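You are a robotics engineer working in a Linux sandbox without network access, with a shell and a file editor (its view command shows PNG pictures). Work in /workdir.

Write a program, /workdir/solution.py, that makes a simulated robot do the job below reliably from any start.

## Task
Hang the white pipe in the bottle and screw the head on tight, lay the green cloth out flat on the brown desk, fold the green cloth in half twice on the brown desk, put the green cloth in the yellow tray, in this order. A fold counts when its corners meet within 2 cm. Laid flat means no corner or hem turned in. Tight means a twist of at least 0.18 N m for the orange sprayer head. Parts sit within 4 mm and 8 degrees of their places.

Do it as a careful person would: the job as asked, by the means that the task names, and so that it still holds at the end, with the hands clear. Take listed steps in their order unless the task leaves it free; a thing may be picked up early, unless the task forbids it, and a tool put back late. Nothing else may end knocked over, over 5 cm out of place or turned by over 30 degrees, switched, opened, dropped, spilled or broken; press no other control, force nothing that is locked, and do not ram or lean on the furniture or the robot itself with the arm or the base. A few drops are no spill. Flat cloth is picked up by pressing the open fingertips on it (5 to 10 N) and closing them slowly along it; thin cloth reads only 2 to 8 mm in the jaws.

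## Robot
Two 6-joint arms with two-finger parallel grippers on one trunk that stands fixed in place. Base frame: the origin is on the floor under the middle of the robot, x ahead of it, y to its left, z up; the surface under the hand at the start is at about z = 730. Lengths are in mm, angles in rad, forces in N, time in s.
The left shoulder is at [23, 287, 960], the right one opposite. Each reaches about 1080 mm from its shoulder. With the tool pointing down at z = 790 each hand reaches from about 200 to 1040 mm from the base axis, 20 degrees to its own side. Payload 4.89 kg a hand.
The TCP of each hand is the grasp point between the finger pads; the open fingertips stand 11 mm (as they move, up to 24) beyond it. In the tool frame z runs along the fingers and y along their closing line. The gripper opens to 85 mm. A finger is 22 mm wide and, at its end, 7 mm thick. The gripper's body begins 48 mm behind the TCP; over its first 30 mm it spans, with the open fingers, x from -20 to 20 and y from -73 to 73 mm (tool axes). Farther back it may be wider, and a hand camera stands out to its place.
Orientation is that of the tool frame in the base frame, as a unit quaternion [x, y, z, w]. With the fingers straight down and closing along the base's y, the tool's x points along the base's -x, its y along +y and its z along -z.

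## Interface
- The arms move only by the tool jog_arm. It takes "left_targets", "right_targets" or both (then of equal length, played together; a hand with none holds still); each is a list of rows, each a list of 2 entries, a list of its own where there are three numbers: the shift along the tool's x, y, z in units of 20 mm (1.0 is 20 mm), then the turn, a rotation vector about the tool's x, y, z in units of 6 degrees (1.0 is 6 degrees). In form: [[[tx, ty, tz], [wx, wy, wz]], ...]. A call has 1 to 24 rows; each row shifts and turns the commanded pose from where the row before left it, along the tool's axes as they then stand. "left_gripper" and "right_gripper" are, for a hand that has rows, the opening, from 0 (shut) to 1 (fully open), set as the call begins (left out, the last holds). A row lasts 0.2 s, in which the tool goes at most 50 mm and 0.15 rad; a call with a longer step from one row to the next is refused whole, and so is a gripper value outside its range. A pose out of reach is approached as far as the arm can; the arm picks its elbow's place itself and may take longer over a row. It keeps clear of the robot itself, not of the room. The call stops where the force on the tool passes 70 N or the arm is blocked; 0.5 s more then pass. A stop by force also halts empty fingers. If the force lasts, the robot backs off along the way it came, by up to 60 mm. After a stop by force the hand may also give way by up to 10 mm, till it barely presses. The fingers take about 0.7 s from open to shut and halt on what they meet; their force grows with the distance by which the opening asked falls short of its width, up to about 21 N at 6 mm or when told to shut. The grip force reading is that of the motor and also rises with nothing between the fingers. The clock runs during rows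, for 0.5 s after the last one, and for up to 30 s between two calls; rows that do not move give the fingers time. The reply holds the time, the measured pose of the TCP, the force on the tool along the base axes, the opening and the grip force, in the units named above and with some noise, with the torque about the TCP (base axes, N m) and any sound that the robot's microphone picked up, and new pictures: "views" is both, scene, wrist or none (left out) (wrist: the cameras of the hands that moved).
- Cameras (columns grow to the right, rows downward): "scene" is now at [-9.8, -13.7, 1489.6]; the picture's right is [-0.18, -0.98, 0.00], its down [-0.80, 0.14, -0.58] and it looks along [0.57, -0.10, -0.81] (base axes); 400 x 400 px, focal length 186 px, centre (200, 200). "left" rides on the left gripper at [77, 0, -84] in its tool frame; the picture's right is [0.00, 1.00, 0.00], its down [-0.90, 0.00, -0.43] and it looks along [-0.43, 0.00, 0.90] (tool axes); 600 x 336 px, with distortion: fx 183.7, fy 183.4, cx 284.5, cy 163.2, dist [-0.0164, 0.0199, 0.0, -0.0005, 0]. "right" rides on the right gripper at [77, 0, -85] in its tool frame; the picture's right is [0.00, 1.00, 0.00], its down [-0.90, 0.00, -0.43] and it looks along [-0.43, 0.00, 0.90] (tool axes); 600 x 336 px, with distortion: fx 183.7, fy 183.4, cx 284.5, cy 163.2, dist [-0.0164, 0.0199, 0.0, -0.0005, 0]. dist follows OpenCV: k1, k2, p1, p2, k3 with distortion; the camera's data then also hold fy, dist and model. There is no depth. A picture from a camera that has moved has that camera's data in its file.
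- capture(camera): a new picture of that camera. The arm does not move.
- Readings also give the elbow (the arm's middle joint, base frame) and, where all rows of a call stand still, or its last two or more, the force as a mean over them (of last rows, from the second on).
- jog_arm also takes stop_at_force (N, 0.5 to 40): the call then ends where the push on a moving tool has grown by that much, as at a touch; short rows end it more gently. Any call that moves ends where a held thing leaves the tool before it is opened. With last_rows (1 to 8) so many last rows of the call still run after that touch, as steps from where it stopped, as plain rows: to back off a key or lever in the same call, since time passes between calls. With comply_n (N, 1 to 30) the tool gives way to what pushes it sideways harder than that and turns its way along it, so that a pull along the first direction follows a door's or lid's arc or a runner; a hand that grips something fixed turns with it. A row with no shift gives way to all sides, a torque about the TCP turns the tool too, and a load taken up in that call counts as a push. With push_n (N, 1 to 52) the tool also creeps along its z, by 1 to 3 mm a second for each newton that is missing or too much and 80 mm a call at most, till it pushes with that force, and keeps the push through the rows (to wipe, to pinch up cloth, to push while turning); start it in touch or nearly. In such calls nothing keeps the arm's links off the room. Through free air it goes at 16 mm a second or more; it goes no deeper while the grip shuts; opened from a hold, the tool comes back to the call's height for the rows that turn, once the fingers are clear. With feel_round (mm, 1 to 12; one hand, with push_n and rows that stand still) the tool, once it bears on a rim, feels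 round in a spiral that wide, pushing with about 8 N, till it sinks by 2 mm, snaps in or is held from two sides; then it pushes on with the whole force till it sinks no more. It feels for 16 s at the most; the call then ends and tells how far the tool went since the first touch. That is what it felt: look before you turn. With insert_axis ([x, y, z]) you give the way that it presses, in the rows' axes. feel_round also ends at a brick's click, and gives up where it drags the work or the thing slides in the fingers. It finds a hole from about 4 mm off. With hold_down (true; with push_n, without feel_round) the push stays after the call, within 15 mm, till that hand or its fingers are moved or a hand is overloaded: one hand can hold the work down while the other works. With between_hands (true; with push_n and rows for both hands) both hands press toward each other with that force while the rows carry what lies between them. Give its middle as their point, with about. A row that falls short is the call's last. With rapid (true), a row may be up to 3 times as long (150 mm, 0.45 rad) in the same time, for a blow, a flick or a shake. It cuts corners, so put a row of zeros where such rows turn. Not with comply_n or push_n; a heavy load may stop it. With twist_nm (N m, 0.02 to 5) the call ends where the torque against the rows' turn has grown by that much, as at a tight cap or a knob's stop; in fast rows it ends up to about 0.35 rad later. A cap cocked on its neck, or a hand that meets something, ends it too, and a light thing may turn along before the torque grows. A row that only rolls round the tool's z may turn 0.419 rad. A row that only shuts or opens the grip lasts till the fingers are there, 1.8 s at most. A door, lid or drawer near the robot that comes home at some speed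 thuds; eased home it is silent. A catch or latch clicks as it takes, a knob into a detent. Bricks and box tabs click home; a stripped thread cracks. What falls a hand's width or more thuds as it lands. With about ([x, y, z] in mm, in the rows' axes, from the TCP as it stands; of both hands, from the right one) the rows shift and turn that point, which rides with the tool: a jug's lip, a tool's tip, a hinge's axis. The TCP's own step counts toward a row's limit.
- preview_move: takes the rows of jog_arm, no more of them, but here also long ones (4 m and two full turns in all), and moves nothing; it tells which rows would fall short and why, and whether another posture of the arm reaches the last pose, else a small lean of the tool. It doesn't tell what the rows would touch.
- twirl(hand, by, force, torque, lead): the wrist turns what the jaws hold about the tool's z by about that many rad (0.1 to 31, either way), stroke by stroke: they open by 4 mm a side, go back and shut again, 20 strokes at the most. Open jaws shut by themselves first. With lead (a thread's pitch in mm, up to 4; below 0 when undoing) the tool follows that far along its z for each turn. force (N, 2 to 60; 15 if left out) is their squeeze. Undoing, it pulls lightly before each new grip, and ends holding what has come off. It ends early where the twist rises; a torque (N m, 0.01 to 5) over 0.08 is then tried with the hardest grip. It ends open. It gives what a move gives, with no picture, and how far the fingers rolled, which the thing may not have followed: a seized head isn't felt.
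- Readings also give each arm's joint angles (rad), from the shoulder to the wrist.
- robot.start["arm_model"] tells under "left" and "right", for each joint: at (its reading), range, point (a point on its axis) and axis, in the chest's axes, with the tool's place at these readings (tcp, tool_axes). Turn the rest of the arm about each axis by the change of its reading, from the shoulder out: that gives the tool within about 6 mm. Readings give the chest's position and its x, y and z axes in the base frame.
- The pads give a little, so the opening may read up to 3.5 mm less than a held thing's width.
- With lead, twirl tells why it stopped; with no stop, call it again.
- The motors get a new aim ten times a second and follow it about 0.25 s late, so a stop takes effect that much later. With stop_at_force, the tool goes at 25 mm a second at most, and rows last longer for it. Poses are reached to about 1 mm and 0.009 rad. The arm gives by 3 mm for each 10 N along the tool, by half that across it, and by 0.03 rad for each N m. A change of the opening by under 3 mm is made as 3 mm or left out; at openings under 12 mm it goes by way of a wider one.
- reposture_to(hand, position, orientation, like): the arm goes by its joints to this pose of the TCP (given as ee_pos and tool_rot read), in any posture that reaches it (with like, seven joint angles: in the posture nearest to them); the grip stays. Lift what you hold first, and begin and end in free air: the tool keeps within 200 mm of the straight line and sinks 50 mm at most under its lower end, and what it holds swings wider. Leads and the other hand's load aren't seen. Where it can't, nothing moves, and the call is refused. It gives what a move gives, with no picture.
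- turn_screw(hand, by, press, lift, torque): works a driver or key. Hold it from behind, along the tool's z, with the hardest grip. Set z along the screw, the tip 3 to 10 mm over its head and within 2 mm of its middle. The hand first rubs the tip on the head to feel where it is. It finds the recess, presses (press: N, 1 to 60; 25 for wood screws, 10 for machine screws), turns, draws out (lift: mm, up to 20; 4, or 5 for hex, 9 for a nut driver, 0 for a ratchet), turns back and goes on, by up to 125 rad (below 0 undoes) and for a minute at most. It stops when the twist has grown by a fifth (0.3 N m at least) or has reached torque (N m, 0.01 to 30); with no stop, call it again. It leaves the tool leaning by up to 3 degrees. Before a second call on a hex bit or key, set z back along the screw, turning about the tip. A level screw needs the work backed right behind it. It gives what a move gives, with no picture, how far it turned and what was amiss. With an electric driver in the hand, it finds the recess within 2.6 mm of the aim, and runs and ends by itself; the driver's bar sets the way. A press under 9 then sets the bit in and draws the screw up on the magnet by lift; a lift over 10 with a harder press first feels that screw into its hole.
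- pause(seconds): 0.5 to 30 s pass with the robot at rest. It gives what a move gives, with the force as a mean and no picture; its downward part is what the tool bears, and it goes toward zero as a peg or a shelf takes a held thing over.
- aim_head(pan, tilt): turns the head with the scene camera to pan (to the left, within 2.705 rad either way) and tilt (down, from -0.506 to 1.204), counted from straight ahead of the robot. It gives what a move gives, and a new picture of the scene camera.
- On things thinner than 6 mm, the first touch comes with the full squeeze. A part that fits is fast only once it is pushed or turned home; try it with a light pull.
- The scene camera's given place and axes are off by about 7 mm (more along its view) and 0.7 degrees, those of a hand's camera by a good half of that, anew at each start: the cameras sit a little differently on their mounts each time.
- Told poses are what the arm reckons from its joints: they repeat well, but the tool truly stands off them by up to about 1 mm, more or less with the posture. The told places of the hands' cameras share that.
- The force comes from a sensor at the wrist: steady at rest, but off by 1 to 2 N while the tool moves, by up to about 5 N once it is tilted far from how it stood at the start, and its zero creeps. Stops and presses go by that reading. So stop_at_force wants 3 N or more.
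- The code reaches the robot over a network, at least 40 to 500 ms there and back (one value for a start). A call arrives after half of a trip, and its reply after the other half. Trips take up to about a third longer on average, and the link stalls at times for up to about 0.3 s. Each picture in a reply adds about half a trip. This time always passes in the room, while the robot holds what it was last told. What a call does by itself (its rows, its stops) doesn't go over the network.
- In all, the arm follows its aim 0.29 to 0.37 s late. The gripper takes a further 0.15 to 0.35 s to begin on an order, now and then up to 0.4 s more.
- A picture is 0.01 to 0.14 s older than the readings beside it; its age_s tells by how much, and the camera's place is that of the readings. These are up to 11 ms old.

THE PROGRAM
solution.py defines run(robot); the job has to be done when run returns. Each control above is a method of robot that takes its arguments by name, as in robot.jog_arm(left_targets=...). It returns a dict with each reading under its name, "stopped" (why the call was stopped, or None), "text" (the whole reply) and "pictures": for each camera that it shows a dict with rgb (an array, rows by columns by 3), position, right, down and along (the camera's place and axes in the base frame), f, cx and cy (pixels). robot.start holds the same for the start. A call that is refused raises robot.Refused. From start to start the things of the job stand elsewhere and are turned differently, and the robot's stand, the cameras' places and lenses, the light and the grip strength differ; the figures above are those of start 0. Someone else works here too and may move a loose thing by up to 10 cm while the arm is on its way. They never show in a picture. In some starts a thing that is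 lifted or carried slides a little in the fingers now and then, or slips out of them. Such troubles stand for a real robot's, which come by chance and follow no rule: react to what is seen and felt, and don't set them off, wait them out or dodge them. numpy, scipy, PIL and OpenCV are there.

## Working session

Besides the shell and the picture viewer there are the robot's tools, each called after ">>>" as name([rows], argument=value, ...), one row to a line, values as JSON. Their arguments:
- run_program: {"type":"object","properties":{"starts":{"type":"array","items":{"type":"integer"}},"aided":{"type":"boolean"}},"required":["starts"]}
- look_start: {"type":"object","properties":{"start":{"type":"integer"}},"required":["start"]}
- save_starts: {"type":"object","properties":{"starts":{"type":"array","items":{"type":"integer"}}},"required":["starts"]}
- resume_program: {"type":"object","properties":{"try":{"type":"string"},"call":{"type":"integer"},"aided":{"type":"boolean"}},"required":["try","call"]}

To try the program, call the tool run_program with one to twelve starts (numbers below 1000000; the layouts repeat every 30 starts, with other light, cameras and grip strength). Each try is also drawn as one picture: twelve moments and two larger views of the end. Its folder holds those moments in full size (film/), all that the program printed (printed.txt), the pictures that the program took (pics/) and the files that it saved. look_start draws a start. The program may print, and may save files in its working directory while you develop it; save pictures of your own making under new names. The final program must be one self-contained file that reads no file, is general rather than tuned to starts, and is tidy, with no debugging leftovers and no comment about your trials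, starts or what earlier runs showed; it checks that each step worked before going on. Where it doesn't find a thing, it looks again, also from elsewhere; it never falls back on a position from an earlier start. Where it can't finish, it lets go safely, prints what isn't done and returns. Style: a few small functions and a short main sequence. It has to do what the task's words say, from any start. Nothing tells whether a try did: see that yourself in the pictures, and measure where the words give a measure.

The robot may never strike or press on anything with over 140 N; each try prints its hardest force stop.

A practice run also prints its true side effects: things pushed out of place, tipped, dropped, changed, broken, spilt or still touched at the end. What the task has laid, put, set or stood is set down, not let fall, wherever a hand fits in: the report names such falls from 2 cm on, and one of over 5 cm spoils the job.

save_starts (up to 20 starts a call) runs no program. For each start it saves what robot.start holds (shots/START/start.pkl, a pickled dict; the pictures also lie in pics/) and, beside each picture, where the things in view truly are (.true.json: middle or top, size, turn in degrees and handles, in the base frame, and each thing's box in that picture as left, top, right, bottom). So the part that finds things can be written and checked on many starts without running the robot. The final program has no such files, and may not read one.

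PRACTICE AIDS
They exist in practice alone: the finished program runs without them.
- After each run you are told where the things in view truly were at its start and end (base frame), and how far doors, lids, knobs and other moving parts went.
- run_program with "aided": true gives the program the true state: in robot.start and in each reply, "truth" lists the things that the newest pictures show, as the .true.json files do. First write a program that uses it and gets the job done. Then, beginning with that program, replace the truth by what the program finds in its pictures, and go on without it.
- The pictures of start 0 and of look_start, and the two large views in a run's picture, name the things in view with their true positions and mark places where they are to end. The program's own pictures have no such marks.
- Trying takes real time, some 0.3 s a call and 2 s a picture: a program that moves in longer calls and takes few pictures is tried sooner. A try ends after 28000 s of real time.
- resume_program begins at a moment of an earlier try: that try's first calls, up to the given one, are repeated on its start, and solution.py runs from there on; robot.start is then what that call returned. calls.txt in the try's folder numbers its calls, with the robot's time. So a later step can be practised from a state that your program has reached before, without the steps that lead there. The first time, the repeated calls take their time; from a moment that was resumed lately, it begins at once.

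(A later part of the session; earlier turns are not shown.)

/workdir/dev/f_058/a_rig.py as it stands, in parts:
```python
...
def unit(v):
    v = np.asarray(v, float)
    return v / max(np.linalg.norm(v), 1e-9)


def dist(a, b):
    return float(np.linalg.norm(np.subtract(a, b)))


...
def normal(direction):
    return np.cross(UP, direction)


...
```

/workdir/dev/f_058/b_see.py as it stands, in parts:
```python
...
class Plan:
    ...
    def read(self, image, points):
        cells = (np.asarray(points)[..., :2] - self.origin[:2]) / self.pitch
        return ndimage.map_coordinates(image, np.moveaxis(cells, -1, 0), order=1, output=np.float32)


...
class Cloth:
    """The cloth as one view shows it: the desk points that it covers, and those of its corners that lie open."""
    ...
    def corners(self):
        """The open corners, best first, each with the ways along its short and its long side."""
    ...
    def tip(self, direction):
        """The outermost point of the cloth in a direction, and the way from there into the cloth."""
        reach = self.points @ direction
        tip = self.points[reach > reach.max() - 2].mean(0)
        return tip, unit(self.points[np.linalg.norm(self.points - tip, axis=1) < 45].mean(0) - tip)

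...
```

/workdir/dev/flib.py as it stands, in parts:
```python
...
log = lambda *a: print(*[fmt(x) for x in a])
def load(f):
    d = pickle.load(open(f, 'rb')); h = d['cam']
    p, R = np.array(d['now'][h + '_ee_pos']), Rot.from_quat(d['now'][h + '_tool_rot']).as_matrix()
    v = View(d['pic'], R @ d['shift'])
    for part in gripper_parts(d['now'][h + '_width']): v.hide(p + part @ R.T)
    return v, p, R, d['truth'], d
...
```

```bash
cd /workdir/dev; python3 s.py 063 c; echo; python3 s.py 058 c | cut -c1-700; ls /workdir/runs | cut -c1-3 | uniq -c | tail -14
```

```text
272: 18 unclean sideways p2.8 B0 p3.1 S286 hk0/8 hem p2.0 S284 B1 p3.1 S239 [195x302 g86 a49] o54 [195x302 g86 a49] o54 p3.1 p1.1 S280 [270x303 g36 a83] o89 [275x304 g15 a91] o97 fits 82 76 85 83 sides 278 278 310 291 true 269 269 309 294 398 410 z 2 1 1 16 fits 82 78 86 82 sides 278 278 310 295 true 272 269 309 298 400 413 z 2 1 1 16 t332 |#137 p2.8,2.8 S273 F0 21/52 F1 23/52 [136x322 g24] over16 21/-8 1/4 TROUBLE the first fold came out uneven#153 t373
273: 18 unclean p3.7 hem hem B1 p0.0 B1 p3.7 S246 [116x323 g78 a28] o28 [116x323 g78 a28] o28 unclean p4.8 [166x266 g54 a39] o41 recentre p3.2 p8.7 S280 [262x296 g83 a69] o72 [262x296 g83 a69] o72 p0.0 [263x298 g68 a72] o76 p2.3 p2.3 S270 [271x307 g18 a91] o96 [273x307 g8 a93] o100 fits 84 73 76 80 sides 282 284 312 307 true 264 271 314 311 414 408 z 13 2 12 1 fits 85 80 80 81 sides 279 283 312 312 true 267 272 315 314 416 411 z 10 2 12 1 t418 |#179 p2.8,2.3 S282 F0 11/12 F1 12/18 [137x309 g6] over16 23/6 16/-10 err -6,-1 -4,-2 s 23/6 16/-10 > 21/11 20/-2 w2.3 bite13 arc max20 2/-5/1 0/-5/11 3/3/7 -6/6/15 t29 F2 max16 1/-3/1 0/-4/6 4/3/4 -5/5/13 t18 P max13 2/-1/1 0/-4/5 4/2/5 -6/3/10 t17 [140x134 g13] 85:6/3 82:136/1 K0/10 t487
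276: 18 unclean p4.0 hem hem hem hem [131x225 g53 a24] o28 recentre unclean p4.0 [174x225 g63 a29] o32 recentre p2.8 p2.4 S242 HIT#130 TROUBLE an arm ran into something#130 t280
278: 24 unclean p2.4 B1 p2.4 S324 B1 p2.7 S260 [268x307 g25 a88] o94 [275x307 g11 a92] o98 fits 54 83 66 80 sides 272 284 300 311 true 265 268 304 310 404 410 z 7 1 8 13 fits 76 82 75 85 sides 275 282 307 314 true 270 270 310 314 412 413 z 10 1 2 7 t208 |#97 p2.4,2.4 S282 F0 7/9 F1 8/18 [140x312 g9] over20 18/-8 18/10 err -3,-2 1,0 s 18/-8 18/10 > 21/1 17/9 w2.4 bite14 arc max28 2/-5/8 2/-2/1 -5/3/28 1/3/10 t32 F2 max9 1/-3/4 0/0/1 -1/1/10 0/1/7 t15 P max7 1/-3/2 0/0/1 -1/1/7 0/1/5 t15 [139x128 g7] 87:4/-1 81:134/-3 K6/-3 t277
280: 18 unclean p2.3 hem p5.9 S212 B0 REACH#55 MEET#55 p2.7 SLIP#61 S286 B0 p10.1 S180 [277x187 g91 a36] o41 [277x187 g91 a36] o41 unclean p3.9 [139x234 g72 a22] o28 unclean p10.9 [89x257 g47 a19] o28 unclean p4.3 [106x255 g45 a19] o24 unclean p5.1 [167x226 g56 a32] o34 clean p2.3 B1 p3.9 S324 B1 p2.7 S279 [263x308 g17 a87] o92 [272x310 g15 a92] o99 fits 84 72 76 73 sides 282 282 301 305 true 269 269 304 314 413 406 z 6 1 11 7 fits 84 78 83 80 sides 280 283 304 310 true 272 273 309 317 417 412 z 5 1 9 5 t564 |#226 p2.7,2.7 S282 F0 10/15 F1 4/15 [136x316 g16] over18 21/-2 18/-4 err 5,-4 1,-1 s 21/-2 18/-4 > 22/6 20/2 w2.7 bite16 arc max34 8/5/15 -8/4/32 3/-4/1 -3/-6/10 t35 F2 max15 6/4/4 0/0/11 0/-1/1 -6/-3/7 t26 P max14 6/4/4 0/0/9 0/-1/1 -5/-3/6 t26 [140x132 g10] 84:-4/-1 80:127/-4 K0/0 t639
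281: 18 unclean sideways p2.0 hem B1 p2.8 S254 [212x294 g97 a52] o56 [212x294 g97 a52] o56 clean p2.8 B1 p2.8 S324 B0 p1.2 REACH#95 S209 [264x258 g88 a56] o57 [264x258 g88 a56] o57 clean p2.4 hk1/3 hem p4.4 S347 B1 p3.2 S230 [234x246 g146 a36] o41 [234x246 g146 a36] o41 unclean sideways p4.0 hem p4.8 S221 [138x357 g95 a30] o33 unclean sideways p4.4 [135x345 g92 a26] o30 unclean sideways p6.4 [153x341 g100 a33] o40 unclean sideways p3.6 hem p3.6 S280 hem p4.4 S280 hem hk0/13 hem p2.8 S273 TROUBLE time#287 t708
282: 18 unclean p2.9 B1 p12.2 S272 [126x339 g60 a35] o40 [126x339 g60 a35] o40 unclean p4.0 [127x298 g48 a30] o32 recentre unclean p4.0 [125x275 g51 a28] o30 recentre clean p2.5 hem p2.9 S318 B0 p3.2 S219 [273x236 g82 a52] o56 [273x236 g82 a52] o56 clean p2.5 hem p4.3 S331 B0 p10.8 S221 [282x203 g85 a45] o48 [282x203 g85 a45] o48 unclean p2.9 B1 p9.4 S249 [251x308 g45 a76] o81 [251x308 g45 a76] o81 p2.9 p3.2 S280 [272x312 g17 a91] o96 [274x312 g12 a93] o100 fits 75 84 74 83 sides 283 285 305 311 true 272 271 308 312 419 404 z 1 1 1 8 fits 79 84 80 84 sides 281 282 310 313 true 272 273 312 314 420 409 z 1 1 1 7 t625 |#256 p2.9,2.9 S282 F0 5/9 F1 4/8 [140x314 g12] over18 18/-10 14/-10 err 4,1 3,0 s 18/-10 14/-10 > 21/-6 17/-6 w2.5 bite18 arc max23 5/3/13 -13/1/9 8/-1/1 0/-2/2 t31 F2 max20 4/1/9 -12/0/6 7/0/1 0/-1/2 t21 P max19 4/2/9 -11/-2/7 6/1/1 0/-1/2 t17 [138x136 g13] 79:137/-4 75:-1/-9 K1/-2 t696
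284: 28 unclean sideways p2.8 hem p2.4 S285 B1 p2.0 S324 B1 p2.8 S253 [263x305 g37 a81] o86 [263x305 g37 a81] o86 p2.4 p2.8 S280 [274x308 g19 a89] o95 [276x310 g14 a92] o97 fits 79 77 81 75 sides 280 280 311 306 true 269 273 314 307 408 415 z 1 1 5 2 fits 82 79 82 80 sides 278 282 314 308 true 270 274 317 310 410 419 z 1 1 4 2 t331 |#138 p3.2,2.8 S282 F0 5/8 F1 6/7 [138x311 g14] over16 18/-10 16/-4 err 0,-6 -3,1 s 18/-10 16/-4 > 21/-2 16/-1 w2.4 bite15 arc max23 5/-3/7 1/0/1 -5/1/23 -1/3/17 t33 F2 max12 3/-2/7 0/0/1 -3/0/13 0/2/12 t31 P max9 3/-2/7 0/0/1 -3/0/10 0/1/10 t31 [140x128 g7] 87:5/-1 80:135/-3 K8/0 t408
285: 18 unclean p2.5 hem p11.2 S235 B1 p2.0 S273 [265x311 g58 a78] o84 [265x311 g58 a78] o84 p2.5 p3.5 S280 [273x311 g18 a92] o98 [275x312 g9 a95] o100 fits 87 78 86 69 sides 281 279 317 311 true 275 268 315 313 413 418 z 2 1 6 6 fits 87 83 87 78 sides 280 280 318 314 true 275 271 317 315 415 420 z 2 1 6 3 t257 |#113 p3.2,2.5 S282 F0 2/8 F1 6/8 [137x311 g12] over16 19/-9 19/-3 err 2,-4 -5,-1 s 19/-9 19/-3 > 22/1 20/3 w2.5 bite14 arc max20 3/-5/10 0/1/4 -5/0/24 0/3/10 t37 F2 max7 1/-4/3 0/2/1 -2/1/6 0/1/4 t32 P max7 2/-4/2 0/2/1 -2/0/6 0/0/4 t32 [142x127 g8] 87:5/1 81:135/1 K8/2 t334
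288: 18 unclean p9.7 [162x319 g66 a45] o49 unclean p2.8 B1 p2.8 S324 B1 p3.7 S247 [268x293 g43 a80] o85 [268x293 g43 a80] o85 p2.8 p2.8 S242 [300x274 g19 a89] o95 [311x273 g14 a92] o99 fits 66 79 86 84 sides 273 280 301 308 true 262 273 311 307 404 414 z 1 10 1 1 fits 73 85 86 84 sides 277 280 314 309 true 270 274 314 311 410 419 z 1 4 1 1 t337 |#131 p2.3,2.3 S282 F0 6/6 F1 6/13 [138x314 g11] over14 14/-13 17/0 err 1,-1 -2,0 s 14/-13 17/0 > 22/-3 16/4 w2.3 bite13 arc max28 -6/-1/27 0/6/11 6/-3/2 0/0/1 t31 F2 max18 -2/0/19 0/2/14 4/-2/3 -1/0/1 t20 P max12 -1/0/13 0/1/12 4/-1/2 -2/1/1 t15 [138x129 g7] 87:5/-1 83:135/0 K9/0 t422
294: 18 unclean sideways p3.7 B0 p11.6 S262 B1 REACH#55 MEET#55 p2.4 REACH#61 MEET#61 S223 [256x220 g86 a42] o45 [256x220 g86 a42] o45 clean p2.4 hk0/11 hem p3.7 S314 hk1/14 hem p2.4 S328 B1 p4.1 S280 [269x307 g12 a91] o96 [275x307 g12 a93] o99 fits 86 76 80 72 sides 284 280 311 303 true 273 270 314 307 414 410 z 1 1 1 10 fits 87 80 84 75 sides 281 280 312 308 true 275 274 314 311 416 414 z 1 1 1 6 t391 |#153 p2.4,2.7 S282 F0 3/8 F1 2/7 [138x314 g12] over16 17/-8 18/-8 err 1,-3 0,-4 s 17/-8 18/-8 > 20/-4 21/-3 w2.4 bite13 arc max19 0/0/18 -3/6/16 1/-2/1 0/-4/1 t35 F2 max12 2/0/13 -3/3/12 1/0/1 0/-2/1 t18 P max10 2/0/10 -3/2/10 0/0/1 0/-2/2 t17 [140x128 g12] 88:5/0 79:134/-1 K9/1 t469
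298: 21 unclean sideways p2.3 B1 p2.9 S315 B1 p3.6 S257 [175x291 g61 a45] o50 [175x291 g61 a45] o50 clean p2.9 hk1/8 hem p2.3 S341 B1 p2.3 S280 [265x315 g29 a87] o92 [272x316 g23 a91] o98 p2.3 p2.9 S280 [268x313 g14 a91] o97 [276x310 g13 a93] o99 fits 49 79 79 76 sides 269 283 306 305 true 266 268 308 310 402 414 z 11 1 1 11 fits 77 80 83 79 sides 284 282 310 308 true 270 271 312 312 410 415 z 8 1 1 9 t360 |#162 p2.9,2.9 S282 F0 4/9 F1 4/17 [140x312 g8] over20 17/-13 20/4 err 1,1 1,0 s 17/-13 20/4 > 22/-2 19/7 w2.3 bite17 arc max33 -10/1/31 0/4/10 5/-5/2 4/0/1 t34 F2 max11 -3/0/11 0/3/5 2/-4/2 1/0/1 t19 P max11 -4/0/11 0/1/4 2/-2/2 1/0/1 t14 [137x127 g7] 88:3/-5 82:133/-5 K7/-2 t428

246: 132 edge 0 clean p2.3 hk1/7 hem p2.7 S312 B1 p2.3 S285 [262x314 g33 a84] o89 [277x310 g34 a90] o96 p2.3 p1.5 S280 [272x310 g25 a91] o99 [276x313 g14 a94] o100 fits 75 81 82 76 sides 282 280 307 305 true 267 273 308 309 399 420 z 13 1 1 7 fits 80 83 84 83 sides 282 280 308 309 true 268 273 309 312 403 420 z 13 1 1 4 |#233 p2.7,2.7 S282 F0 3/16 F1 3/21 [137x309 g11] over16 22/-9 16/11 err 3,-2 3,0 s 22/-9 16/11 > 25/1 14/14 w2.3 bite16 arc max20 5/-6/2 1/-3/1 -2/3/19 -4/6/5 t34 F2 max11 4/-3/3 0/-1/1 -2/1/12 -2/3/4 t17 P max8 3/-2/3 0/0/1 -2/0/8 0/1/4 t14 [139x128 g7] 87:2/-3 83:133/-4 K6/-3 moved max8 t14 over-287 h3.12 0,5 run11 moved max13 t14 over25 h1.11 5,-2 t73/2 rim 14.10 [-63.0, 
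247: 138 edge -1 clean p2.3 hem p2.9 S323 B1 p3.2 S270 [268x303 g12 a89] o95 [274x306 g12 a92] o97 fits 77 87 71 86 sides 281 280 302 307 true 272 271 300 307 410 404 z 1 1 14 4 fits 82 86 78 86 sides 280 280 307 311 true 274 273 307 311 414 411 z 1 1 7 3 |#212 p2.9,2.9 S282 F0 2/8 F1 8/8 [137x311 g16] over18 21/-8 20/0 err 2,-1 -2,-2 s 21/-8 20/0 > 23/0 20/2 w2.3 bite16 arc max25 2/-4/8 2/-2/1 -4/2/25 0/4/17 t32 F2 max8 1/-2/3 1/0/1 -2/0/9 0/1/8 t15 P max7 1/-2/4 1/0/1 -2/0/8 0/1/7 t15 [139x127 g7] 87:4/0 81:135/-1 K8/0 moved max7 t15 over-285 h3.12 -2,5 run9 moved max15 t14 over25 h1.08 4,-1 t81/1 rim 14 [11.0, 245.0] t85/1 moved max15 t14 over24 h1.07 4,-3 s 30/0 25/-10 27/5 27/4 > 29/14 
248: 132 edge -2 clean p2.7 hk1/6 hem p2.4 S331 B1 p2.4 S285 [271x312 g20 a90] o96 [275x314 g20 a91] o98 p2.7 p2.0 S280 [268x311 g21 a89] o96 [275x312 g14 a93] o100 fits 80 80 84 65 sides 284 282 310 289 true 272 273 314 303 408 415 z 1 9 2 9 fits 81 82 83 74 sides 282 280 310 306 true 274 275 313 308 412 418 z 1 5 2 8 |#233 p2.7,2.7 S282 F0 4/5 F1 5/11 [140x311 g19] over14 15/-11 18/0 err 4,-1 0,-1 s 15/-11 18/0 > 20/-5 18/1 w2.4 bite15 arc max33 6/-2/8 3/0/1 -11/-2/31 2/4/19 t32 F2 max18 3/0/7 0/2/1 -4/-1/18 0/0/10 t18 P max16 3/0/6 0/2/1 -4/-2/16 0/0/9 t16 [138x127 g7] 86:5/-6 84:134/-3 K8/-3 moved max16 t16 over-285 h3.10 -3,5 run10 moved max25 t16 over25 h1.07 9,-3 t90/1 rim 13.90 [10.0
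249: 161 edge -2 clean p2.8 hem p2.4 S335 hem p3.2 S318 B1 p2.4 S270 [266x314 g10 a91] o95 [274x310 g10 a93] o98 fits 69 86 79 77 sides 283 284 309 312 true 271 273 309 307 406 415 z 1 1 1 13 fits 80 87 81 83 sides 283 282 311 314 true 275 274 310 312 414 415 z 1 1 1 9 |#253 p2.4,3.2 S282 F0 5/5 F1 2/7 [140x318 g15] over16 21/-4 17/1 err 0,-4 1,-6 s 21/-4 17/1 > 22/1 17/1 w2.4 bite8 arc max25 -9/-4/3 -9/-2/1 9/4/17 9/1/13 t31 F2 max21 -9/-2/3 -9/-1/1 10/4/5 8/0/5 t24 P max20 -9/-2/3 -9/0/1 10/3/4 8/0/4 t25 [141x127 g8] 87:-9/0 83:121/-6 K-4/-2 moved max20 t25 over-305 h3.14 -1,-6 run29 moved max20 t26 over13 h1.21 -5,1 run16 moved max19 t25 over14 h1.23 -4,1 run15 moved max19 t25 over17 h1.2
250: 122 edge 1 unclean unclean p4.3 B1 p2.4 S294 B1 p2.4 S301 hem B1 p2.4 S276 [209x312 g84 a51] o56 [209x312 g84 a51] o56 p9.6 p2.9 S280 [224x307 g86 a55] o59 [224x307 g86 a55] o59 p3.6 REACH#231 MEET#231 p10.8 REACH#236 MEET#236 S187 [282x274 g42 a81] o87 [282x274 g42 a81] o87 p2.4 p2.9 S242 [286x283 g43 a83] o87 [286x283 g43 a83] o87 unclean unclean p2.9 hk1/8 hem p2.4 S284 B1 p2.4 S236 [274x308 g28 a92] o96 [276x309 g22 a92] o96 fits 41 84 82 68 sides 283 283 285 297 true 262 266 277 301 362 419 z 1 1 1 23 p2.9 p2.4 S280 [268x307 g27 a86] o92 [276x310 g21 a93] o98 fits 57 58 85 57 sides 265 280 290 296 true 256 264 286 287 359 413 z 1 6 1 24 fits 69 71 84 73 sides 280 281 294 297 true 2
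251: 131 edge 0 clean p2.9 hk1/8 hem p2.4 S336 B1 p2.4 S279 [270x311 g16 a90] o97 [276x309 g18 a92] o97 p2.4 p2.9 S280 [272x310 g17 a92] o99 [276x312 g14 a93] o100 fits 80 70 81 64 sides 281 284 315 303 true 272 266 316 308 408 415 z 1 1 5 2 fits 84 77 81 78 sides 281 283 315 308 true 275 271 317 311 413 418 z 1 1 4 2 |#232 p2.9,2.4 S282 F0 2/5 F1 5/6 [139x313 g18] over18 19/-11 21/-5 err 5,0 -2,0 s 19/-11 21/-5 > 24/-1 23/0 w2.4 bite15 arc max28 3/-3/7 2/0/3 -7/1/30 1/2/20 t34 F2 max11 1/-1/2 0/1/1 -2/0/12 1/0/11 t15 P max10 1/-2/2 0/2/1 -1/0/11 1/0/10 t14 [138x128 g9] 89:5/-1 83:135/0 K8/2 moved max10 t14 over-285 h3.11 0,4 run14 moved max16 t14 over27 h1.07 7,-1 t88/2 rim 14.10 [12.0, 248
252: 135 edge 0 unclean unclean p3.6 hem B1 p4.0 S299 hem B1 p4.0 S256 [155x300 g79 a33] o37 [155x300 g79 a33] o37 unclean unclean p3.6 hem p3.6 S265 B1 p2.7 S229 [258x279 g44 a68] o73 [258x279 g44 a68] o73 clean p11.1 hem p3.1 S309 B1 p2.1 S246 [246x302 g35 a76] o82 [246x302 g35 a76] o82 p2.3 p3.1 S270 [272x308 g24 a90] o98 [274x308 g24 a91] o99 p3.1 p1.7 S280 [229x316 g27 a72] o78 [229x316 g27 a72] o78 p2.3 p2.3 S270 [270x308 g21 a89] o95 [274x308 g25 a91] o99 fits 47 84 54 84 sides 264 279 309 309 true 249 268 287 310 373 415 z 11 6 16 3 fits 51 84 71 85 sides 262 280 311 312 true 253 273 294 314 384 419 z 14 6 5 3 |#393 p2.7,2.3 S282 F0 13/32 F1 13/35 [140x316 g18] over16 18/-9 -3/15 err
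253: 122 edge 1 clean p2.4 hem p2.4 S341 hk0/9 hem p2.4 S353 B0 p2.7 S227 [310x272 g13 a92] o98 [313x274 g10 a94] o100 fits 74 82 83 86 sides 279 282 311 313 true 271 274 314 316 418 415 z 1 1 1 3 fits 78 83 83 85 sides 280 283 309 312 true 275 275 314 315 420 415 z 1 1 1 3 |#214 p2.4,2.4 S282 F0 4/5 F1 3/3 [137x311 g8] over16 23/-2 21/-2 err -1,-4 -1,-3 s 23/-2 21/-2 > 24/2 21/1 w2.4 bite12 arc max20 0/-6/2 0/-2/1 -1/5/19 3/2/18 t31 F2 max8 -1/-3/2 -1/0/1 0/2/8 4/0/5 t14 P max7 -1/-3/3 -1/0/1 0/2/7 4/0/4 t14 [140x128 g8] 86:2/1 82:133/1 K5/0 moved max7 t14 over-291 h3.12 -1,2 run16 moved max15 t14 over23 h1.09 1,-4 t66/2 rim 13.90 [-57.0, 253.0] t66/1 moved max15 t14 over24 h1.10 1,-3 s 29/
254: 127 edge 0 unclean clean p10.8 hk1/13 hem p2.5 S318 B1 p2.5 S281 [268x308 g22 a86] o92 [276x310 g20 a92] o97 p3.2 p2.5 S280 [272x312 g15 a93] o99 [274x311 g15 a94] o100 fits 74 74 88 78 sides 282 281 314 312 true 258 272 299 314 392 418 z 1 6 3 5 fits 77 82 88 81 sides 283 281 316 314 true 260 274 300 316 394 420 z 1 5 3 2 |#235 p2.9,2.9 S282 F0 5/22 F1 5/23 [139x311 g11] over18 20/-8 3/2 err -5,5 -5,0 s 20/-8 3/2 > 22/-1 4/2 w2.5 bite14 arc max30 8/-6/7 6/-3/5 -4/-1/33 -10/10/22 t33 F2 max23 5/-5/4 3/-2/2 1/-3/18 -10/10/11 t18 P max23 5/-5/3 3/-2/1 2/-3/17 -10/10/10 t17 [138x130 g9] 88:4/0 80:135/0 K7/0 moved max23 t17 over-288 h3.14 -7,1 run11 moved max23 t17 over27 h1.04 3,2 t84/1 ri
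255: 129 edge -2 clean p11.9 hem p4.9 S299 B1 p2.4 S281 [125x318 g55 a34] o38 [125x318 g55 a34] o38 clean SLIP#195 p3.2 B1 p11.6 S266 [221x309 g22 a73] o78 [221x309 g22 a73] o78 p2.4 p2.7 S280 [271x310 g17 a92] o97 [274x312 g13 a93] o100 fits 79 81 84 71 sides 280 280 316 308 true 265 272 310 308 406 413 z 11 2 1 4 fits 85 78 86 76 sides 279 279 315 312 true 270 273 314 313 413 417 z 8 1 1 1 |#259 p2.4,2.4 S282 F0 3/10 F1 3/12 [140x314 g11] over16 21/-7 20/5 err -2,-6 -5,0 s 21/-7 20/5 > 23/-2 19/7 w2.4 bite13 arc max28 2/-5/2 1/-2/1 -4/5/27 0/2/15 t34 F2 max11 1/-3/2 0/-1/1 -2/1/11 0/2/5 t17 P max9 1/-2/2 0/0/1 -2/1/9 1/2/5 t15 [138x128 g7] 87:4/2 83:134/3 K7/3 moved max9 t15 over-289 h3.12
256: 143 edge 0 clean p2.4 hk1/8 hem p2.4 S334 B1 p2.4 S283 [263x314 g18 a88] o93 [274x312 g15 a93] o97 fits 75 86 75 86 sides 281 281 307 311 true 269 273 313 309 414 410 z 2 2 1 4 fits 82 86 81 86 sides 279 281 311 314 true 271 274 315 312 418 412 z 1 2 1 3 |#215 p2.8,2.8 S282 F0 3/5 F1 4/12 [140x314 g19] over18 13/-10 20/-1 err 0,1 0,0 s 13/-10 20/-1 > 18/-1 20/0 w2.4 bite13 arc max22 2/-5/3 1/0/1 -7/2/21 2/3/14 t30 F2 max11 1/-3/2 0/0/1 -4/1/11 1/0/10 t15 P max10 1/-3/2 0/1/1 -4/1/10 2/0/9 t15 [138x128 g9] 87:4/-1 82:135/-2 K7/1 moved max10 t15 over-288 h3.10 0,6 run18 moved max17 t14 over22 h1.09 -4,-6 t89/2 rim 14 [-11.0, 250.0] t83/2 moved max17 t14 over24 h1.09 5,-4 s 31/-8 27/-9 26/
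257: 131 edge 0 clean p2.7 hk1/7 hem p3.1 S282 B1 p2.3 S275 [268x302 g63 a79] o84 [268x302 g63 a79] o84 p2.7 p2.7 S280 [273x310 g18 a91] o97 [276x308 g12 a93] o100 fits 79 65 85 73 sides 280 285 312 301 true 266 270 311 297 398 412 z 1 7 9 15 fits 81 79 85 79 sides 279 282 314 309 true 270 275 315 311 410 420 z 1 3 8 12 |#222 p2.7,2.3 S282 F0 6/14 F1 12/14 [140x312 g10] over16 19/-10 18/2 err 2,-1 -3,-4 s 19/-10 18/2 > 23/0 18/5 w2.3 bite12 arc max25 1/-4/12 0/-1/1 -4/0/26 2/5/16 t31 F2 max14 0/-4/7 0/0/1 0/1/15 1/3/10 t15 P max12 0/-4/5 0/0/1 0/0/13 1/2/7 t14 [140x128 g6] 89:3/1 83:133/2 K6/0 moved max12 t14 over-290 h3.12 -3,2 run13 moved max22 t14 over27 h1.08 4,0 t65/3 rim 14 [-41.0, 248
     12 050
     12 051
      1 052
      1 053
      1 054
      1 055
      1 056
      1 057
     12 058
      1 059
      1 060
      1 061
      1 062
     12 063
```

```bash
cd /workdir/dev; python3 s.py 058 f | sed 's/.* P max/P max/' | cut -c1-600; echo; python3 s.py 058 f | grep -o '^[0-9]*:\|T max[0-9]*\|P max[0-9]*\|AGAIN [a-z ]*\|END max[0-9]*' | tr '\n' ' ' | sed 's/ \([0-9]*:\)/\n\1/g'; echo; python3 s.py 051 f | grep -o '^[0-9]*:\|T max[0-9]*\|P max[0-9]*\|AGAIN [a-z ]*\|END max[0-9]*' | tr '\n' ' ' | sed 's/ \([0-9]*:\)/\n\1/g'; echo; python3 s.py 058 b | cut -c1-400
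```

```text
P max8 3/-2/3 0/0/1 -2/0/8 0/1/4 t14 [139x128 g7] 87:2/-3 83:133/-4 K6/-3 moved max8 t14 over-287 h3.12 0,5 run11 moved max13 t14 over25 h1.11 5,-2 t73/2 rim 14.10 [-63.0, 249.0] t76/2 moved max13 t14 over25 h1.09 5,-1 s 30/-8 27/-10 28/3 25/-4 > 31/16 28/13 26/18 26/16 w4.2 slant0 air max6 t454 down max7 t58 T max11 -2/0/12 0/-4/13 0/3/5 2/2/11 t37 [138x131 g24] AGAIN forced#306
P max7 1/-2/4 1/0/1 -2/0/8 0/1/7 t15 [139x127 g7] 87:4/0 81:135/-1 K8/0 moved max7 t15 over-285 h3.12 -2,5 run9 moved max15 t14 over25 h1.08 4,-1 t81/1 rim 14 [11.0, 245.0] t85/1 moved max15 t14 over24 h1.07 4,-3 s 30/0 25/-10 27/5 27/4 > 29/14 26/12 26/16 26/15 w4.0 slant0 air max6 t451 down max5 t58 T max9 0/0/8 3/1/13 -1/-2/5 -2/1/7 t23 [126x137 g8] t89/1 rim 14 [209.0, -360.0] t75/1 END max9 t23 t709
P max16 3/0/6 0/2/1 -4/-2/16 0/0/9 t16 [138x127 g7] 86:5/-6 84:134/-3 K8/-3 moved max16 t16 over-285 h3.10 -3,5 run10 moved max25 t16 over25 h1.07 9,-3 t90/1 rim 13.90 [10.0, 247.0] t90/0 moved max25 t16 over25 h1.06 8,-2 s 31/4 25/-8 29/16 29/9 > 29/16 26/13 26/24 27/19 w4.1 slant0 air max5 t452 down max7 t60 T max22 -4/3/9 1/7/19 1/-9/5 1/-2/7 t25 [128x138 g19] t90/0 rim 13.90 [121.0, -330.0] t85/1 END max22 t25 t737
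P max20 -9/-2/3 -9/0/1 10/3/4 8/0/4 t25 [141x127 g8] 87:-9/0 83:121/-6 K-4/-2 moved max20 t25 over-305 h3.14 -1,-6 run29 moved max20 t26 over13 h1.21 -5,1 run16 moved max19 t25 over14 h1.23 -4,1 run15 moved max19 t25 over17 h1.25 -4,1 run12 moved max20 t25 over21 h1.25 -4,2 t66/2 rim 13.60 [-67.0, 250.0] t74/2 moved max20 t25 over19 h1.25 -4,1 run10 moved max20 t25 over21 h1.27 -4,2 s 18/0 15/-1 19/4 22/4 > 17/8 15/6 19/11 22/12 w2.8 slant0 air max25 t441 down max24 t51 T max30 -3/-11/13 0/-15/13 5/13/7 -1/12/7 t28 [139x157 g7] AGAIN the cloth did not land neatly in the tray#355
P max100 34/-5/3 28/-5/1 -65/-2/8 2/12/19 t42 [142x144 g13] 79:146/-10 59:141/118 K2/-1 moved max100 t42 over-281 h3.14 -9,-9 run6 moved max99 t42 over23 h1.11 -6,9 t60/0 rim 13.90 [-3.0, 249.0] t72/0 moved max99 t42 over21 h1.11 -8,7 s 24/-9 21/-8 -23/8 -4/20 > 26/13 22/10 -23/8 -6/21 w2.4 slant0 air max304 t448 down max230 t84 T max250 -6/114/12 -10/99/19 35/-129/52 -17/-83/51 t82 [125x254 g51] AGAIN the cloth did not land neatly in the tray#825
P max10 1/-2/2 0/2/1 -1/0/11 1/0/10 t14 [138x128 g9] 89:5/-1 83:135/0 K8/2 moved max10 t14 over-285 h3.11 0,4 run14 moved max16 t14 over27 h1.07 7,-1 t88/2 rim 14.10 [12.0, 248.0] t90/1 moved max16 t14 over27 h1.08 7,-1 s 31/-5 26/-8 29/8 31/7 > 30/17 26/14 27/22 28/21 w4.0 slant0 air max4 t450 down max4 t57 T max10 0/0/8 -2/3/12 3/-1/5 0/-2/6 t19 [136x129 g11] t90/1 rim 14.10 [102.0, -265.0] t89/1 END max9 t19 t706
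P max30 7/-6/3 0/-6/1 1/-4/23 -10/17/5 t23 [136x126 g7] 89:5/-3 81:135/0 K9/0 moved max30 t23 over-289 h3.10 -8,0 run17 moved max30 t21 over25 h1.07 4,5 t66/2 rim 14.10 [-55.0, 249.0] t66/1 moved max30 t21 over24 h1.06 2,4 s 29/-2 24/-8 26/21 1/4 > 28/15 25/12 21/32 0/9 w4.4 slant-0.02 air max29 t448 down max29 t57 T max25 8/1/14 0/2/20 5/6/5 -12/-9/12 t20 [134x135 g15] t66/1 rim 14.10 [99.0, -349.0] t81/1 END max25 t20 t1212
P max7 -1/-3/3 -1/0/1 0/2/7 4/0/4 t14 [140x128 g8] 86:2/1 82:133/1 K5/0 moved max7 t14 over-291 h3.12 -1,2 run16 moved max15 t14 over23 h1.09 1,-4 t66/2 rim 13.90 [-57.0, 253.0] t66/1 moved max15 t14 over24 h1.10 1,-3 s 29/-8 25/-11 27/4 30/1 > 30/14 26/11 26/17 29/16 w4.4 slant0 air max6 t451 down max6 t56 T max10 0/1/11 -4/-1/12 0/1/5 4/0/6 t31 [134x135 g19] t66/2 rim 13.90 [196.0, -439.0] t92/1 END max10 t31 t739
P max23 5/-5/3 3/-2/1 2/-3/17 -10/10/10 t17 [138x130 g9] 88:4/0 80:135/0 K7/0 moved max23 t17 over-288 h3.14 -7,1 run11 moved max23 t17 over27 h1.04 3,2 t84/1 rim 14 [7.0, 249.0] t86/2 moved max23 t17 over28 h1.05 3,3 s 32/0 28/-4 29/17 12/10 > 31/15 28/12 25/27 10/16 w4.3 slant0 air max22 t447 down max23 t57 T max21 3/-3/13 0/-2/15 7/-1/5 -11/7/7 t20 [142x129 g8] t85/2 rim 14 [248.0, -232.0] t81/2 END max20 t20 t679
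P max14 4/-3/11 -5/2/13 2/2/1 -1/-1/1 t25 [140x132 g13] 81:6/-6 78:136/-7 K1/-11 moved max14 t25 over-297 h3.14 -8,-2 run14 moved max14 t25 over21 h1.13 0,1 t89/2 rim 14 [4.0, 249.0] t90/3 moved max14 t25 over21 h1.13 1,1 s 26/12 15/13 19/1 20/1 > 23/19 13/17 18/10 20/10 w3.5 slant0 air max11 t441 down max11 t48 T max10 0/-5/10 -1/1/5 0/2/15 0/2/14 t44 [146x129 g22] t90/3 rim 14 [181.0, -339.0] t80/2 END max10 t43 t1817
P max10 1/-3/2 0/1/1 -4/1/10 2/0/9 t15 [138x128 g9] 87:4/-1 82:135/-2 K7/1 moved max10 t15 over-288 h3.10 0,6 run18 moved max17 t14 over22 h1.09 -4,-6 t89/2 rim 14 [-11.0, 250.0] t83/2 moved max17 t14 over24 h1.09 5,-4 s 31/-8 27/-9 26/8 31/7 > 32/15 28/13 23/21 29/20 w4.4 slant0 air max9 t451 down max11 t59 T max5 1/0/8 -1/0/10 -1/1/5 2/-1/7 t29 [132x139 g17] t88/2 rim 14 [77.0, -283.0] t82/2 END max5 t29 t622
P max45 2/-5/23 7/-5/3 10/-11/1 -20/21/2 t23 [138x127 g8] 87:4/-8 84:134/-9 K8/-7 moved max45 t23 over-286 h-3.14 -5,3 run6 moved max43 t21 over23 h1.08 2,8 t66/3 rim 14 [2.0, 251.0] t62/3 moved max43 t21 over24 h1.07 3,9 s 23/21 22/-1 28/-7 -13/3 > 20/26 24/13 29/13 -13/2 w3.5 slant0 air max237 t453 down max206 t78 T max223 45/29/5 52/17/14 53/20/20 -150/-66/51 t70 [242x140 g73] AGAIN the cloth did not land neatly in the tray#643

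246: P max8 T max11 AGAIN forced
247: P max7 T max9 END max9
248: P max16 T max22 END max22
249: P max20 T max30 AGAIN the cloth did not land neatly in the tray
250: P max37 T max48 AGAIN the cloth did not land neatly in the tray P max100 T max250 AGAIN the cloth did not land neatly in the tray
251: P max10 T max10 END max9
252: P max30 T max25 END max25
253: P max7 T max10 END max10
254: P max23 T max21 END max20
255: P max9 T max8 AGAIN the cloth did not land neatly in the tray P max14 T max10 END max10
256: P max10 T max5 END max5
257: P max12 T max17 AGAIN forced P max45 T max223 AGAIN the cloth did not land neatly in the tray 
234: P max9 T max31 END max32
235: P max17 T max23 END max22
236: P max18 T max19 END max19
237: P max16 T max20 END max20
238: P max18 T max21 END max21
239: P max8 T max21 END max21
240: P max15 T max13 END max13
241: P max9 T max12 END max13
242: P max9 T max20 END max20
243: P max26 T max19 END max19
244: P max24 T max37 END max37
245: P max14 T max15 END max16 
246: t100/2 b93/1 rim 14.10 [63.0, 1.0] t100/2 b100/1 b98/1 p100/2 p100/4 b100/1 pd28/2.5 pd29/-2.5 pd24/-0.2 seat 15.08 True b100/1 b100/1 h56/1 h100/1 h100/1 b100/2 touch 51.20 T 0.25 T 0.32 top 46.50 t78/2 t247
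247: t72/0 b83/2 rim 14 [-217.0, 107.0] t76/1 b100/3 b99/3 p81/93 p97/2 p100/2 p100/5 b98/1 pd27/2.1 pd29/0.2 seat 15.81 True b99/3 b99/2 h95/1 h100/3 b100/5 touch 59.70 felt 50.70 False T 0.03 T 0.14 T 0.20 T 0.34 top 47.10 t75/0 t308
248: t81/1 b61/3 b61/130 b97/1 rim 13.90 [-130.0, 78.0] t92/1 b100/2 b100/2 p61/93 p100/0 p100/5 b100/1 pd24/1.1 seat 14.68 True b100/2 b100/2 h100/0 h100/2 b99/3 touch 50.90 T 0.28 T 0.25 T 0.39 top 47.50 t90/0 t277
249: t80/2 b94/1 rim 14 [-141.0, 118.0] t85/2 b100/2 b99/3 p100/3 p93/5 b100/1 pd30/-3.4 pd27/2.1 pd28/-0.2 seat 17.94 True b100/3 b100/3 h75/1 h100/0 b99/4 touch 66.90 b100/3 b100/3 h76/2 h100/1 b100/4 touch 51.10 T 0.21 T 0.27 T 0.21 T 0.42 top 46.10 t68/3 t321
250: t73/1 b95/1 rim 13.90 [22.0, 116.0] t76/1 b98/2 b97/1 p100/0 p97/3 b99/1 pd29/-0.2 seat 14.78 True b100/2 b100/1 h72/1 h100/1 b100/2 touch 50.70 T 0.24 T 0.42 top 46.80 t59/1 t234
251: t82/2 b95/1 rim 14.10 [-108.0, 14.0] t87/2 b100/2 b100/1 p42/93 p100/3 p97/3 b93/1 pd27/2.5 pd29/-1.1 seat 18.03 True b100/2 b100/1 h100/2 h100/1 b100/2 touch 50.20 T 0.17 T 0.24 T 0.29 T 0.42 top 46.80 t88/1 t263
252: t96/2 b80/1 rim 14.10 [-44.0, 98.0] t91/2 b99/1 b100/1 p71/3 p44/5 p33/93 p100/5 p90/2 b100/2 pd27/5.7 pd26/-1.1 seat 19.56 True b99/1 b100/1 h84/2 h72/1 b100/1 touch 50.70 T 0.16 T 0.25 T 0.36 top 46.50 t66/2 t294
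253: t95/1 b88/3 rim 13.90 [-143.0, 191.0] t93/2 b100/3 b100/2 p94/3 p92/4 b100/2 pd29/1.1 seat 15.48 True b100/4 b100/2 h89/1 h89/2 b100/3 touch 52.40 T 0.26 T 0.22 T 0.39 top 46.90 t66/2 t279
254: t89/2 b85/2 rim 14 [-257.0, -19.0] t90/2 b93/2 b95/2 p76/2 p91/4 b100/2 pd30/-4.8 pd30/0.7 seat 14.49 True b100/2 b100/2 h100/1 h100/1 b100/3 touch 59.40 felt 51.20 True T 0.38 top 46.40 t86/1 t249
255: t63/2 b89/2 rim 14 [-187.0, 90.0] t81/1 b88/3 b100/2 p35/90 p100/2 p93/3 b100/2 pd29/1.6 pd29/-0.2 seat 16.79 True b100/3 b95/2 h100/2 h100/0 b100/3 touch 50.90 T 0.11 T 0.44 top 46.40 t89/2 t252
256: t91/3 b83/1 rim 14 [-64.0, 34.0] t91/3 b100/2 b98/2 p66/3 p74/3 p100/1 p41/55 p100/3 p95/4 b89/1 pd27/-1.6 pd27/2.1 pd28/0.7 seat 14.70 True b100/2 b98/3 h96/2 h98/1 b100/2 touch 50.90 T 0.24 T 0.30 T 0.41 top 46.30 t89/3 t265
257: t92/3 b86/1 rim 14 [-228.0, 160.0] t95/3 b100/0 b95/2 p88/3 p85/1 b100/1 pd28/1.6 pd27/-2.5 pd28/3.0 seat 14.85 True b100/0 b99/2 h83/3 h96/2 b100/1 touch 51.30 T 0.23 T 0.28 T 0.34 top 46.20 t66/3 t295
```

```bash
cd /workdir/dev; cp -r f f_063; for r in 050 051 058; do python3 s.py $r c | grep -o '^[0-9]*:\|\(unclean \)*\(clean \)\?p[0-9.]* \(hem\|hk\|B\)\|P max[0-9]*' | tr '\n' ' ' | sed 's/ \([0-9]*:\)/\n\1/g' | sed 's/ p[0-9.]* \(hem\|hk\|B\)/ &/g' | cut -c1-200; echo; done; cat rep.py
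```

```text
222: clean  p2.3 hk P max11
223: clean  p2.5 hk P max13
224: unclean unclean  p3.2 B P max10
225: unclean unclean  p3.2 hem unclean unclean  p4.0 hem unclean unclean  p2.8 hem unclean unclean  p3.6 hem unclean unclean  p2.8 hk P max49
226: clean  p2.4 hk P max17
227: clean  p2.3 B P max10
228: unclean clean  p2.4 B unclean unclean  p2.4 hk P max11
229: clean  p2.8 hk P max11
230: clean  p2.4 hk P max10
231: clean  p2.8 hem clean  p2.5 hk P max10
232: clean  p2.4 B
233: clean  p2.4 hk P max8 

234: clean  p2.5 hem P max9
235: clean  p2.3 hk P max17
236: clean  p3.1 hem P max18
237: clean  p2.4 hk P max16
238: unclean clean  p9.5 hk P max18
239: clean  p2.4 B P max8
240: clean  p2.3 hk P max15
241: clean  p2.2 B P max9
242: unclean clean  p2.3 hk P max9
243: clean  p2.4 hk P max26
244: clean  p2.4 hk P max24
245: clean  p2.3 hk P max14 

246: clean  p2.3 hk P max8 unclean unclean  p3.0 hem unclean unclean  p4.2 hem unclean unclean  p3.4 hem unclean unclean  p2.7 hem unclean unclean  p4.6 hem unclean unclean  p2.3 hem unclean unclean  
247: clean  p2.3 hem P max7
248: clean  p2.7 hk P max16
249: clean  p2.8 hem P max20 unclean unclean  p4.8 B unclean unclean  p3.6 hem unclean unclean  p4.1 hem unclean unclean  p3.6 hem unclean unclean  p9.9 hem unclean unclean  p6.0 hem unclean unclean  
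250: unclean unclean  p4.3 B unclean unclean  p2.9 hk P max37 unclean unclean  p3.6 B unclean unclean  p3.6 B unclean unclean  p11.5 hem unclean unclean  p2.9 hem P max100
251: clean  p2.9 hk P max10
252: unclean unclean  p3.6 hem unclean unclean  p3.6 hem clean  p11.1 hem P max30
253: clean  p2.4 hem P max7
254: unclean clean  p10.8 hk P max23
255: clean  p11.9 hem  p3.2 B P max9 unclean unclean  p4.1 hem clean  p4.3 B clean  p9.2 hk clean  p2.4 B P max14
256: clean  p2.4 hk P max10
257: clean  p2.7 hk P max12 clean  p2.3 hk clean  p2.7 B P max45 

def rep(path, *pairs):
    path = '/workdir/dev/f/' + path; s = open(path).read()
    for a, b in zip(pairs[::2], pairs[1::2]):
        assert s.count(a) == 1, (s.count(a), a)
        s = s.replace(a, b)
    open(path, 'w').write(s)
```

```bash
cd /workdir/dev; cat t_init.py | head -40; cat flib.py tlib.py | head -40
```

```text
exec(open('/workdir/dev/flib.py').read())
import re
ims = []
for run, s in [a.split('/') for a in sys.argv[1:]]:
    L = open(f'/workdir/runs/{run}_start{s}/log.txt').read().split('pinch<')[0]
    n = [int(n) for n in re.findall(r'#(\d+) capture left survey<find_cloth', L)][-1]
    drags = [json.loads(x) for x in re.findall(r'touch_down<drag<take_tip \{.stop_at_force.: 4\} l (\[.*?\])', L)]
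    v, p, R, T, d = load(f'/workdir/runs/{run}_start{s}/c{n:03d}.pkl'); K = np.array(T['green cloth']['own_corners'], float)
    c = Cloth(v, K.mean(0)).middle; S = 1.25
    P = Plan(v, c, 135, DESK + 2, 1 / S); im = P.rgb[::-1, ::-1]; im = np.ascontiguousarray(np.clip(im * 125 / np.median(im), 0, 255).astype(np.uint8))
    px = lambda q: (int(S * (135 - (q[1] - c[1]))), int(S * (135 - (q[0] - c[0]))))
    for i, k in enumerate(K): cv2.circle(im, px(k), 2, (255, 0, 0), -1); cv2.putText(im, '%d z%d' % (i, k[2] - DESK), px(k), 0, .35, (255, 255, 0))
    cv2.circle(im, px(drags[0]), 8, (0, 0, 255), 1); cv2.circle(im, px(v.eye), 4, (255, 0, 255), 1)
    cv2.putText(im, '%s L%d t%d' % (s, int(s) % 30, T['green cloth']['top_z'] - DESK), (2, 12), 0, .45, (255, 255, 255)); ims.append(im)
tile(ims, 4)
import pickle, glob, copy, sys, os, json
for _f in 'a_rig b_see c_bottle d_cloth e_main z_dbg'.split(): exec(compile(open(f'/workdir/dev/f/{_f}.py').read(), _f, 'exec'))
np.set_printoptions(precision=1, suppress=True, linewidth=170)
log = lambda *a: print(*[fmt(x) for x in a])
def load(f):
    d = pickle.load(open(f, 'rb')); h = d['cam']
    p, R = np.array(d['now'][h + '_ee_pos']), Rot.from_quat(d['now'][h + '_tool_rot']).as_matrix()
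    v = View(d['pic'], R @ d['shift'])
    for part in gripper_parts(d['now'][h + '_width']): v.hide(p + part @ R.T)
    return v, p, R, d['truth'], d
def tile(ims, cols, out='/workdir/tmp/m.png'):
    ims = [np.clip(i if i.ndim == 3 else np.dstack([i] * 3), 0, 255).astype(np.uint8) for i in ims]
    H, W = max(i.shape[0] for i in ims), max(i.shape[1] for i in ims); M = np.zeros((H * ((len(ims) + cols - 1) // cols), W * cols, 3), np.uint8)
    for k, im in enumerate(ims): M[k // cols * H:k // cols * H + im.shape[0], k % cols * W:k % cols * W + im.shape[1]] = im
    cv2.imwrite(out, M[..., ::-1])
def start_truth(s):
    T = {}
    for f in sorted(glob.glob(f'/workdir/shots/{s}/pics/*.true.json')):
        j = json.load(open(f)); T.update({x['name']: x for x in (j if isinstance(j, list) else j['things'])})
    return T
import pickle, glob, copy, sys, os
exec(open('/workdir/dev/core.py').read()); exec(open('/workdir/dev/see.py').read())
np.set_printoptions(precision=1, suppress=True, linewidth=170)
_cal = {}
def start_cal(s, h):
    if (s, h) not in _cal:
        d = pickle.load(open(f'/workdir/shots/{s}/start.pkl', 'rb'))
        _cal[s, h] = camera_error(View(d['pictures'][h]), np.array(d[h + '_ee_pos']), Rot.from_quat(d[h + '_tool_rot']).as_matrix())
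    return _cal[s, h]
def load(f):
    d = pickle.load(open(f, 'rb')); h = d['cam']; s = int(f.split('_start')[1].split('/')[0])
    if h == 'scene': return View(d['pic']), None, None, d['truth'], d
    p, R = np.array(d['now'][h + '_ee_pos']), Rot.from_quat(d['now'][h + '_tool_rot']).as_matrix()
    sh = d['shift'] if 'shift' in d else start_cal(s, h)
    v = View(d['pic'], R @ sh)
    for part in gripper_parts(d['now'][h + '_width']): v.hide(p + part @ R.T)
    return v, p, R, d['truth'], d
def tile(ims, cols, out='/workdir/tmp/m.png'):
    ims = [np.clip(i if i.ndim == 3 else np.dstack([i] * 3), 0, 255).astype(np.uint8) for i in ims]
    H, W = max(i.shape[0] for i in ims), max(i.shape[1] for i in ims); M = np.zeros((H * ((len(ims) + cols - 1) // cols), W * cols, 3), np.uint8)
```

```bash
cd /workdir/dev; cat > t_first2.py <<'E'
exec(open('/workdir/dev/flib.py').read())
import re
for r in sorted(glob.glob('/workdir/runs/05[018]_start*')):
    L = open(r + '/log.txt').read()
    pre = L.split('pinch<')[0]
    n = [int(n) for n in re.findall(r'#(\d+) capture left survey<find_cloth', pre)][-1]
    v, p, R, T, d = load(f'{r}/c{n:03d}.pkl'); K = np.array(T['green cloth']['own_corners'], float)
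    c = Cloth(v, K.mean(0)); tip, inward = c.tip(unit([0.7, 1, 0]))
    cs = [(int(k.fit * 100), int(dist(k.place, c.tip(-sum(k.sides))[0])), int(dist(k.place, tip))) for k in c.corners()[:2]]
    s = int(r.split('start')[1]); j = np.argmin(np.linalg.norm(K[:, :2] - tip[:2], axis=1))
    print(s, 'L%d' % (s % 30), 'area', int(c.area), cs, 'K%d' % j, 'along %d side %d z %d' % ((K[j] - tip) @ inward, (K[j] - tip) @ normal(inward), K[j][2] - 730), re.findall(r'! (unclean|clean)', pre))
E
python3 t_first2.py
```

```text
222 L12 area 17284 [(39, 12, 100), (38, 7, 7)] K3 along -4 side -3 z 6 ['clean']
223 L13 area 18776 [(66, 11, 12), (40, 13, 189)] K3 along -9 side 5 z 2 ['clean']
224 L14 area 19200 [(52, 10, 9), (40, 17, 115)] K3 along 12 side 12 z 1 ['unclean', 'unclean']
225 L15 area 18932 [(68, 10, 11), (53, 7, 192)] K3 along -6 side 9 z 2 ['unclean', 'unclean']
226 L16 area 21464 [(50, 13, 206), (47, 12, 13)] K3 along -7 side 6 z 2 ['clean']
227 L17 area 19412 [(45, 12, 12), (30, 7, 196)] K3 along -8 side 5 z 2 ['clean']
228 L18 area 16908 [(44, 3, 2), (39, 60, 166)] K3 along -2 side 20 z 14 ['unclean', 'clean']
229 L19 area 18452 [(64, 12, 14), (47, 6, 104)] K3 along -10 side 0 z 2 ['clean']
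230 L20 area 19204 [(62, 14, 15), (39, 19, 188)] K3 along -7 side 7 z 2 ['clean']
231 L21 area 18776 [(49, 11, 13), (38, 15, 81)] K3 along -7 side 5 z 2 ['clean']
232 L22 area 19948 [(52, 11, 12), (44, 11, 205)] K3 along -9 side 0 z 1 ['clean']
233 L23 area 18624 [(62, 9, 7), (44, 45, 156)] K3 along -9 side -1 z 1 ['clean']
234 L24 area 16256 [(43, 11, 11), (32, 15, 125)] K3 along -9 side 4 z 2 ['clean']
235 L25 area 20460 [(50, 32, 35), (38, 11, 101)] K3 along -8 side 6 z 2 ['clean']
236 L26 area 19844 [(42, 14, 183), (41, 13, 13)] K3 along -11 side 4 z 2 ['clean']
237 L27 area 17784 [(54, 11, 14), (43, 15, 80)] K3 along -11 side 11 z 2 ['clean']
238 L28 area 18720 [(51, 2, 3), (43, 9, 200)] K3 along 2 side 17 z 10 ['unclean', 'clean']
239 L29 area 16564 [(63, 12, 13), (33, 20, 105)] K3 along -9 side 7 z 2 ['clean']
240 L0 area 16412 [(43, 12, 12), (36, 6, 193)] K3 along -10 side 3 z 2 ['clean']
241 L1 area 19272 [(42, 13, 201), (39, 8, 8)] K3 along -10 side 4 z 2 ['clean']
242 L2 area 24404 [(56, 13, 174), (41, 32, 143)] K3 along -6 side 5 z 8 ['unclean', 'clean']
243 L3 area 19296 [(38, 15, 68), (35, 10, 11)] K3 along -9 side 5 z 1 ['clean']
244 L4 area 16836 [(67, 11, 11), (41, 14, 209)] K3 along -9 side 7 z 2 ['clean']
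245 L5 area 19640 [(48, 7, 181), (45, 8, 112)] K3 along -14 side -13 z 1 ['clean']
246 L6 area 17820 [(65, 9, 6), (60, 86, 79)] K3 along -10 side -6 z 1 ['clean']
247 L7 area 19460 [(60, 9, 203), (42, 10, 11)] K3 along -9 side 4 z 2 ['clean']
248 L8 area 18776 [(40, 11, 194), (37, 13, 13)] K3 along -10 side 4 z 2 ['clean']
249 L9 area 19448 [(59, 11, 12), (46, 13, 188)] K3 along -11 side 2 z 1 ['clean']
250 L10 area 20564 [(61, 11, 170), (39, 5, 174)] K3 along -9 side -1 z 5 ['unclean', 'unclean']
251 L11 area 17916 [(46, 9, 7), (41, 11, 87)] K3 along -11 side -2 z 2 ['clean']
252 L12 area 16968 [(39, 9, 9), (33, 12, 101)] K3 along -3 side -6 z 6 ['unclean', 'unclean']
253 L13 area 18764 [(66, 12, 13), (39, 11, 189)] K3 along -11 side 6 z 2 ['clean']
254 L14 area 19412 [(53, 9, 9), (40, 16, 116)] K3 along 12 side 12 z 1 ['unclean', 'clean']
255 L15 area 18376 [(68, 13, 14), (45, 8, 187)] K3 along -11 side 11 z 2 ['clean']
256 L16 area 21360 [(50, 14, 204), (46, 6, 6)] K3 along -10 side 5 z 2 ['clean']
257 L17 area 19356 [(46, 11, 11), (30, 6, 197)] K3 along -8 side 5 z 2 ['clean']
```

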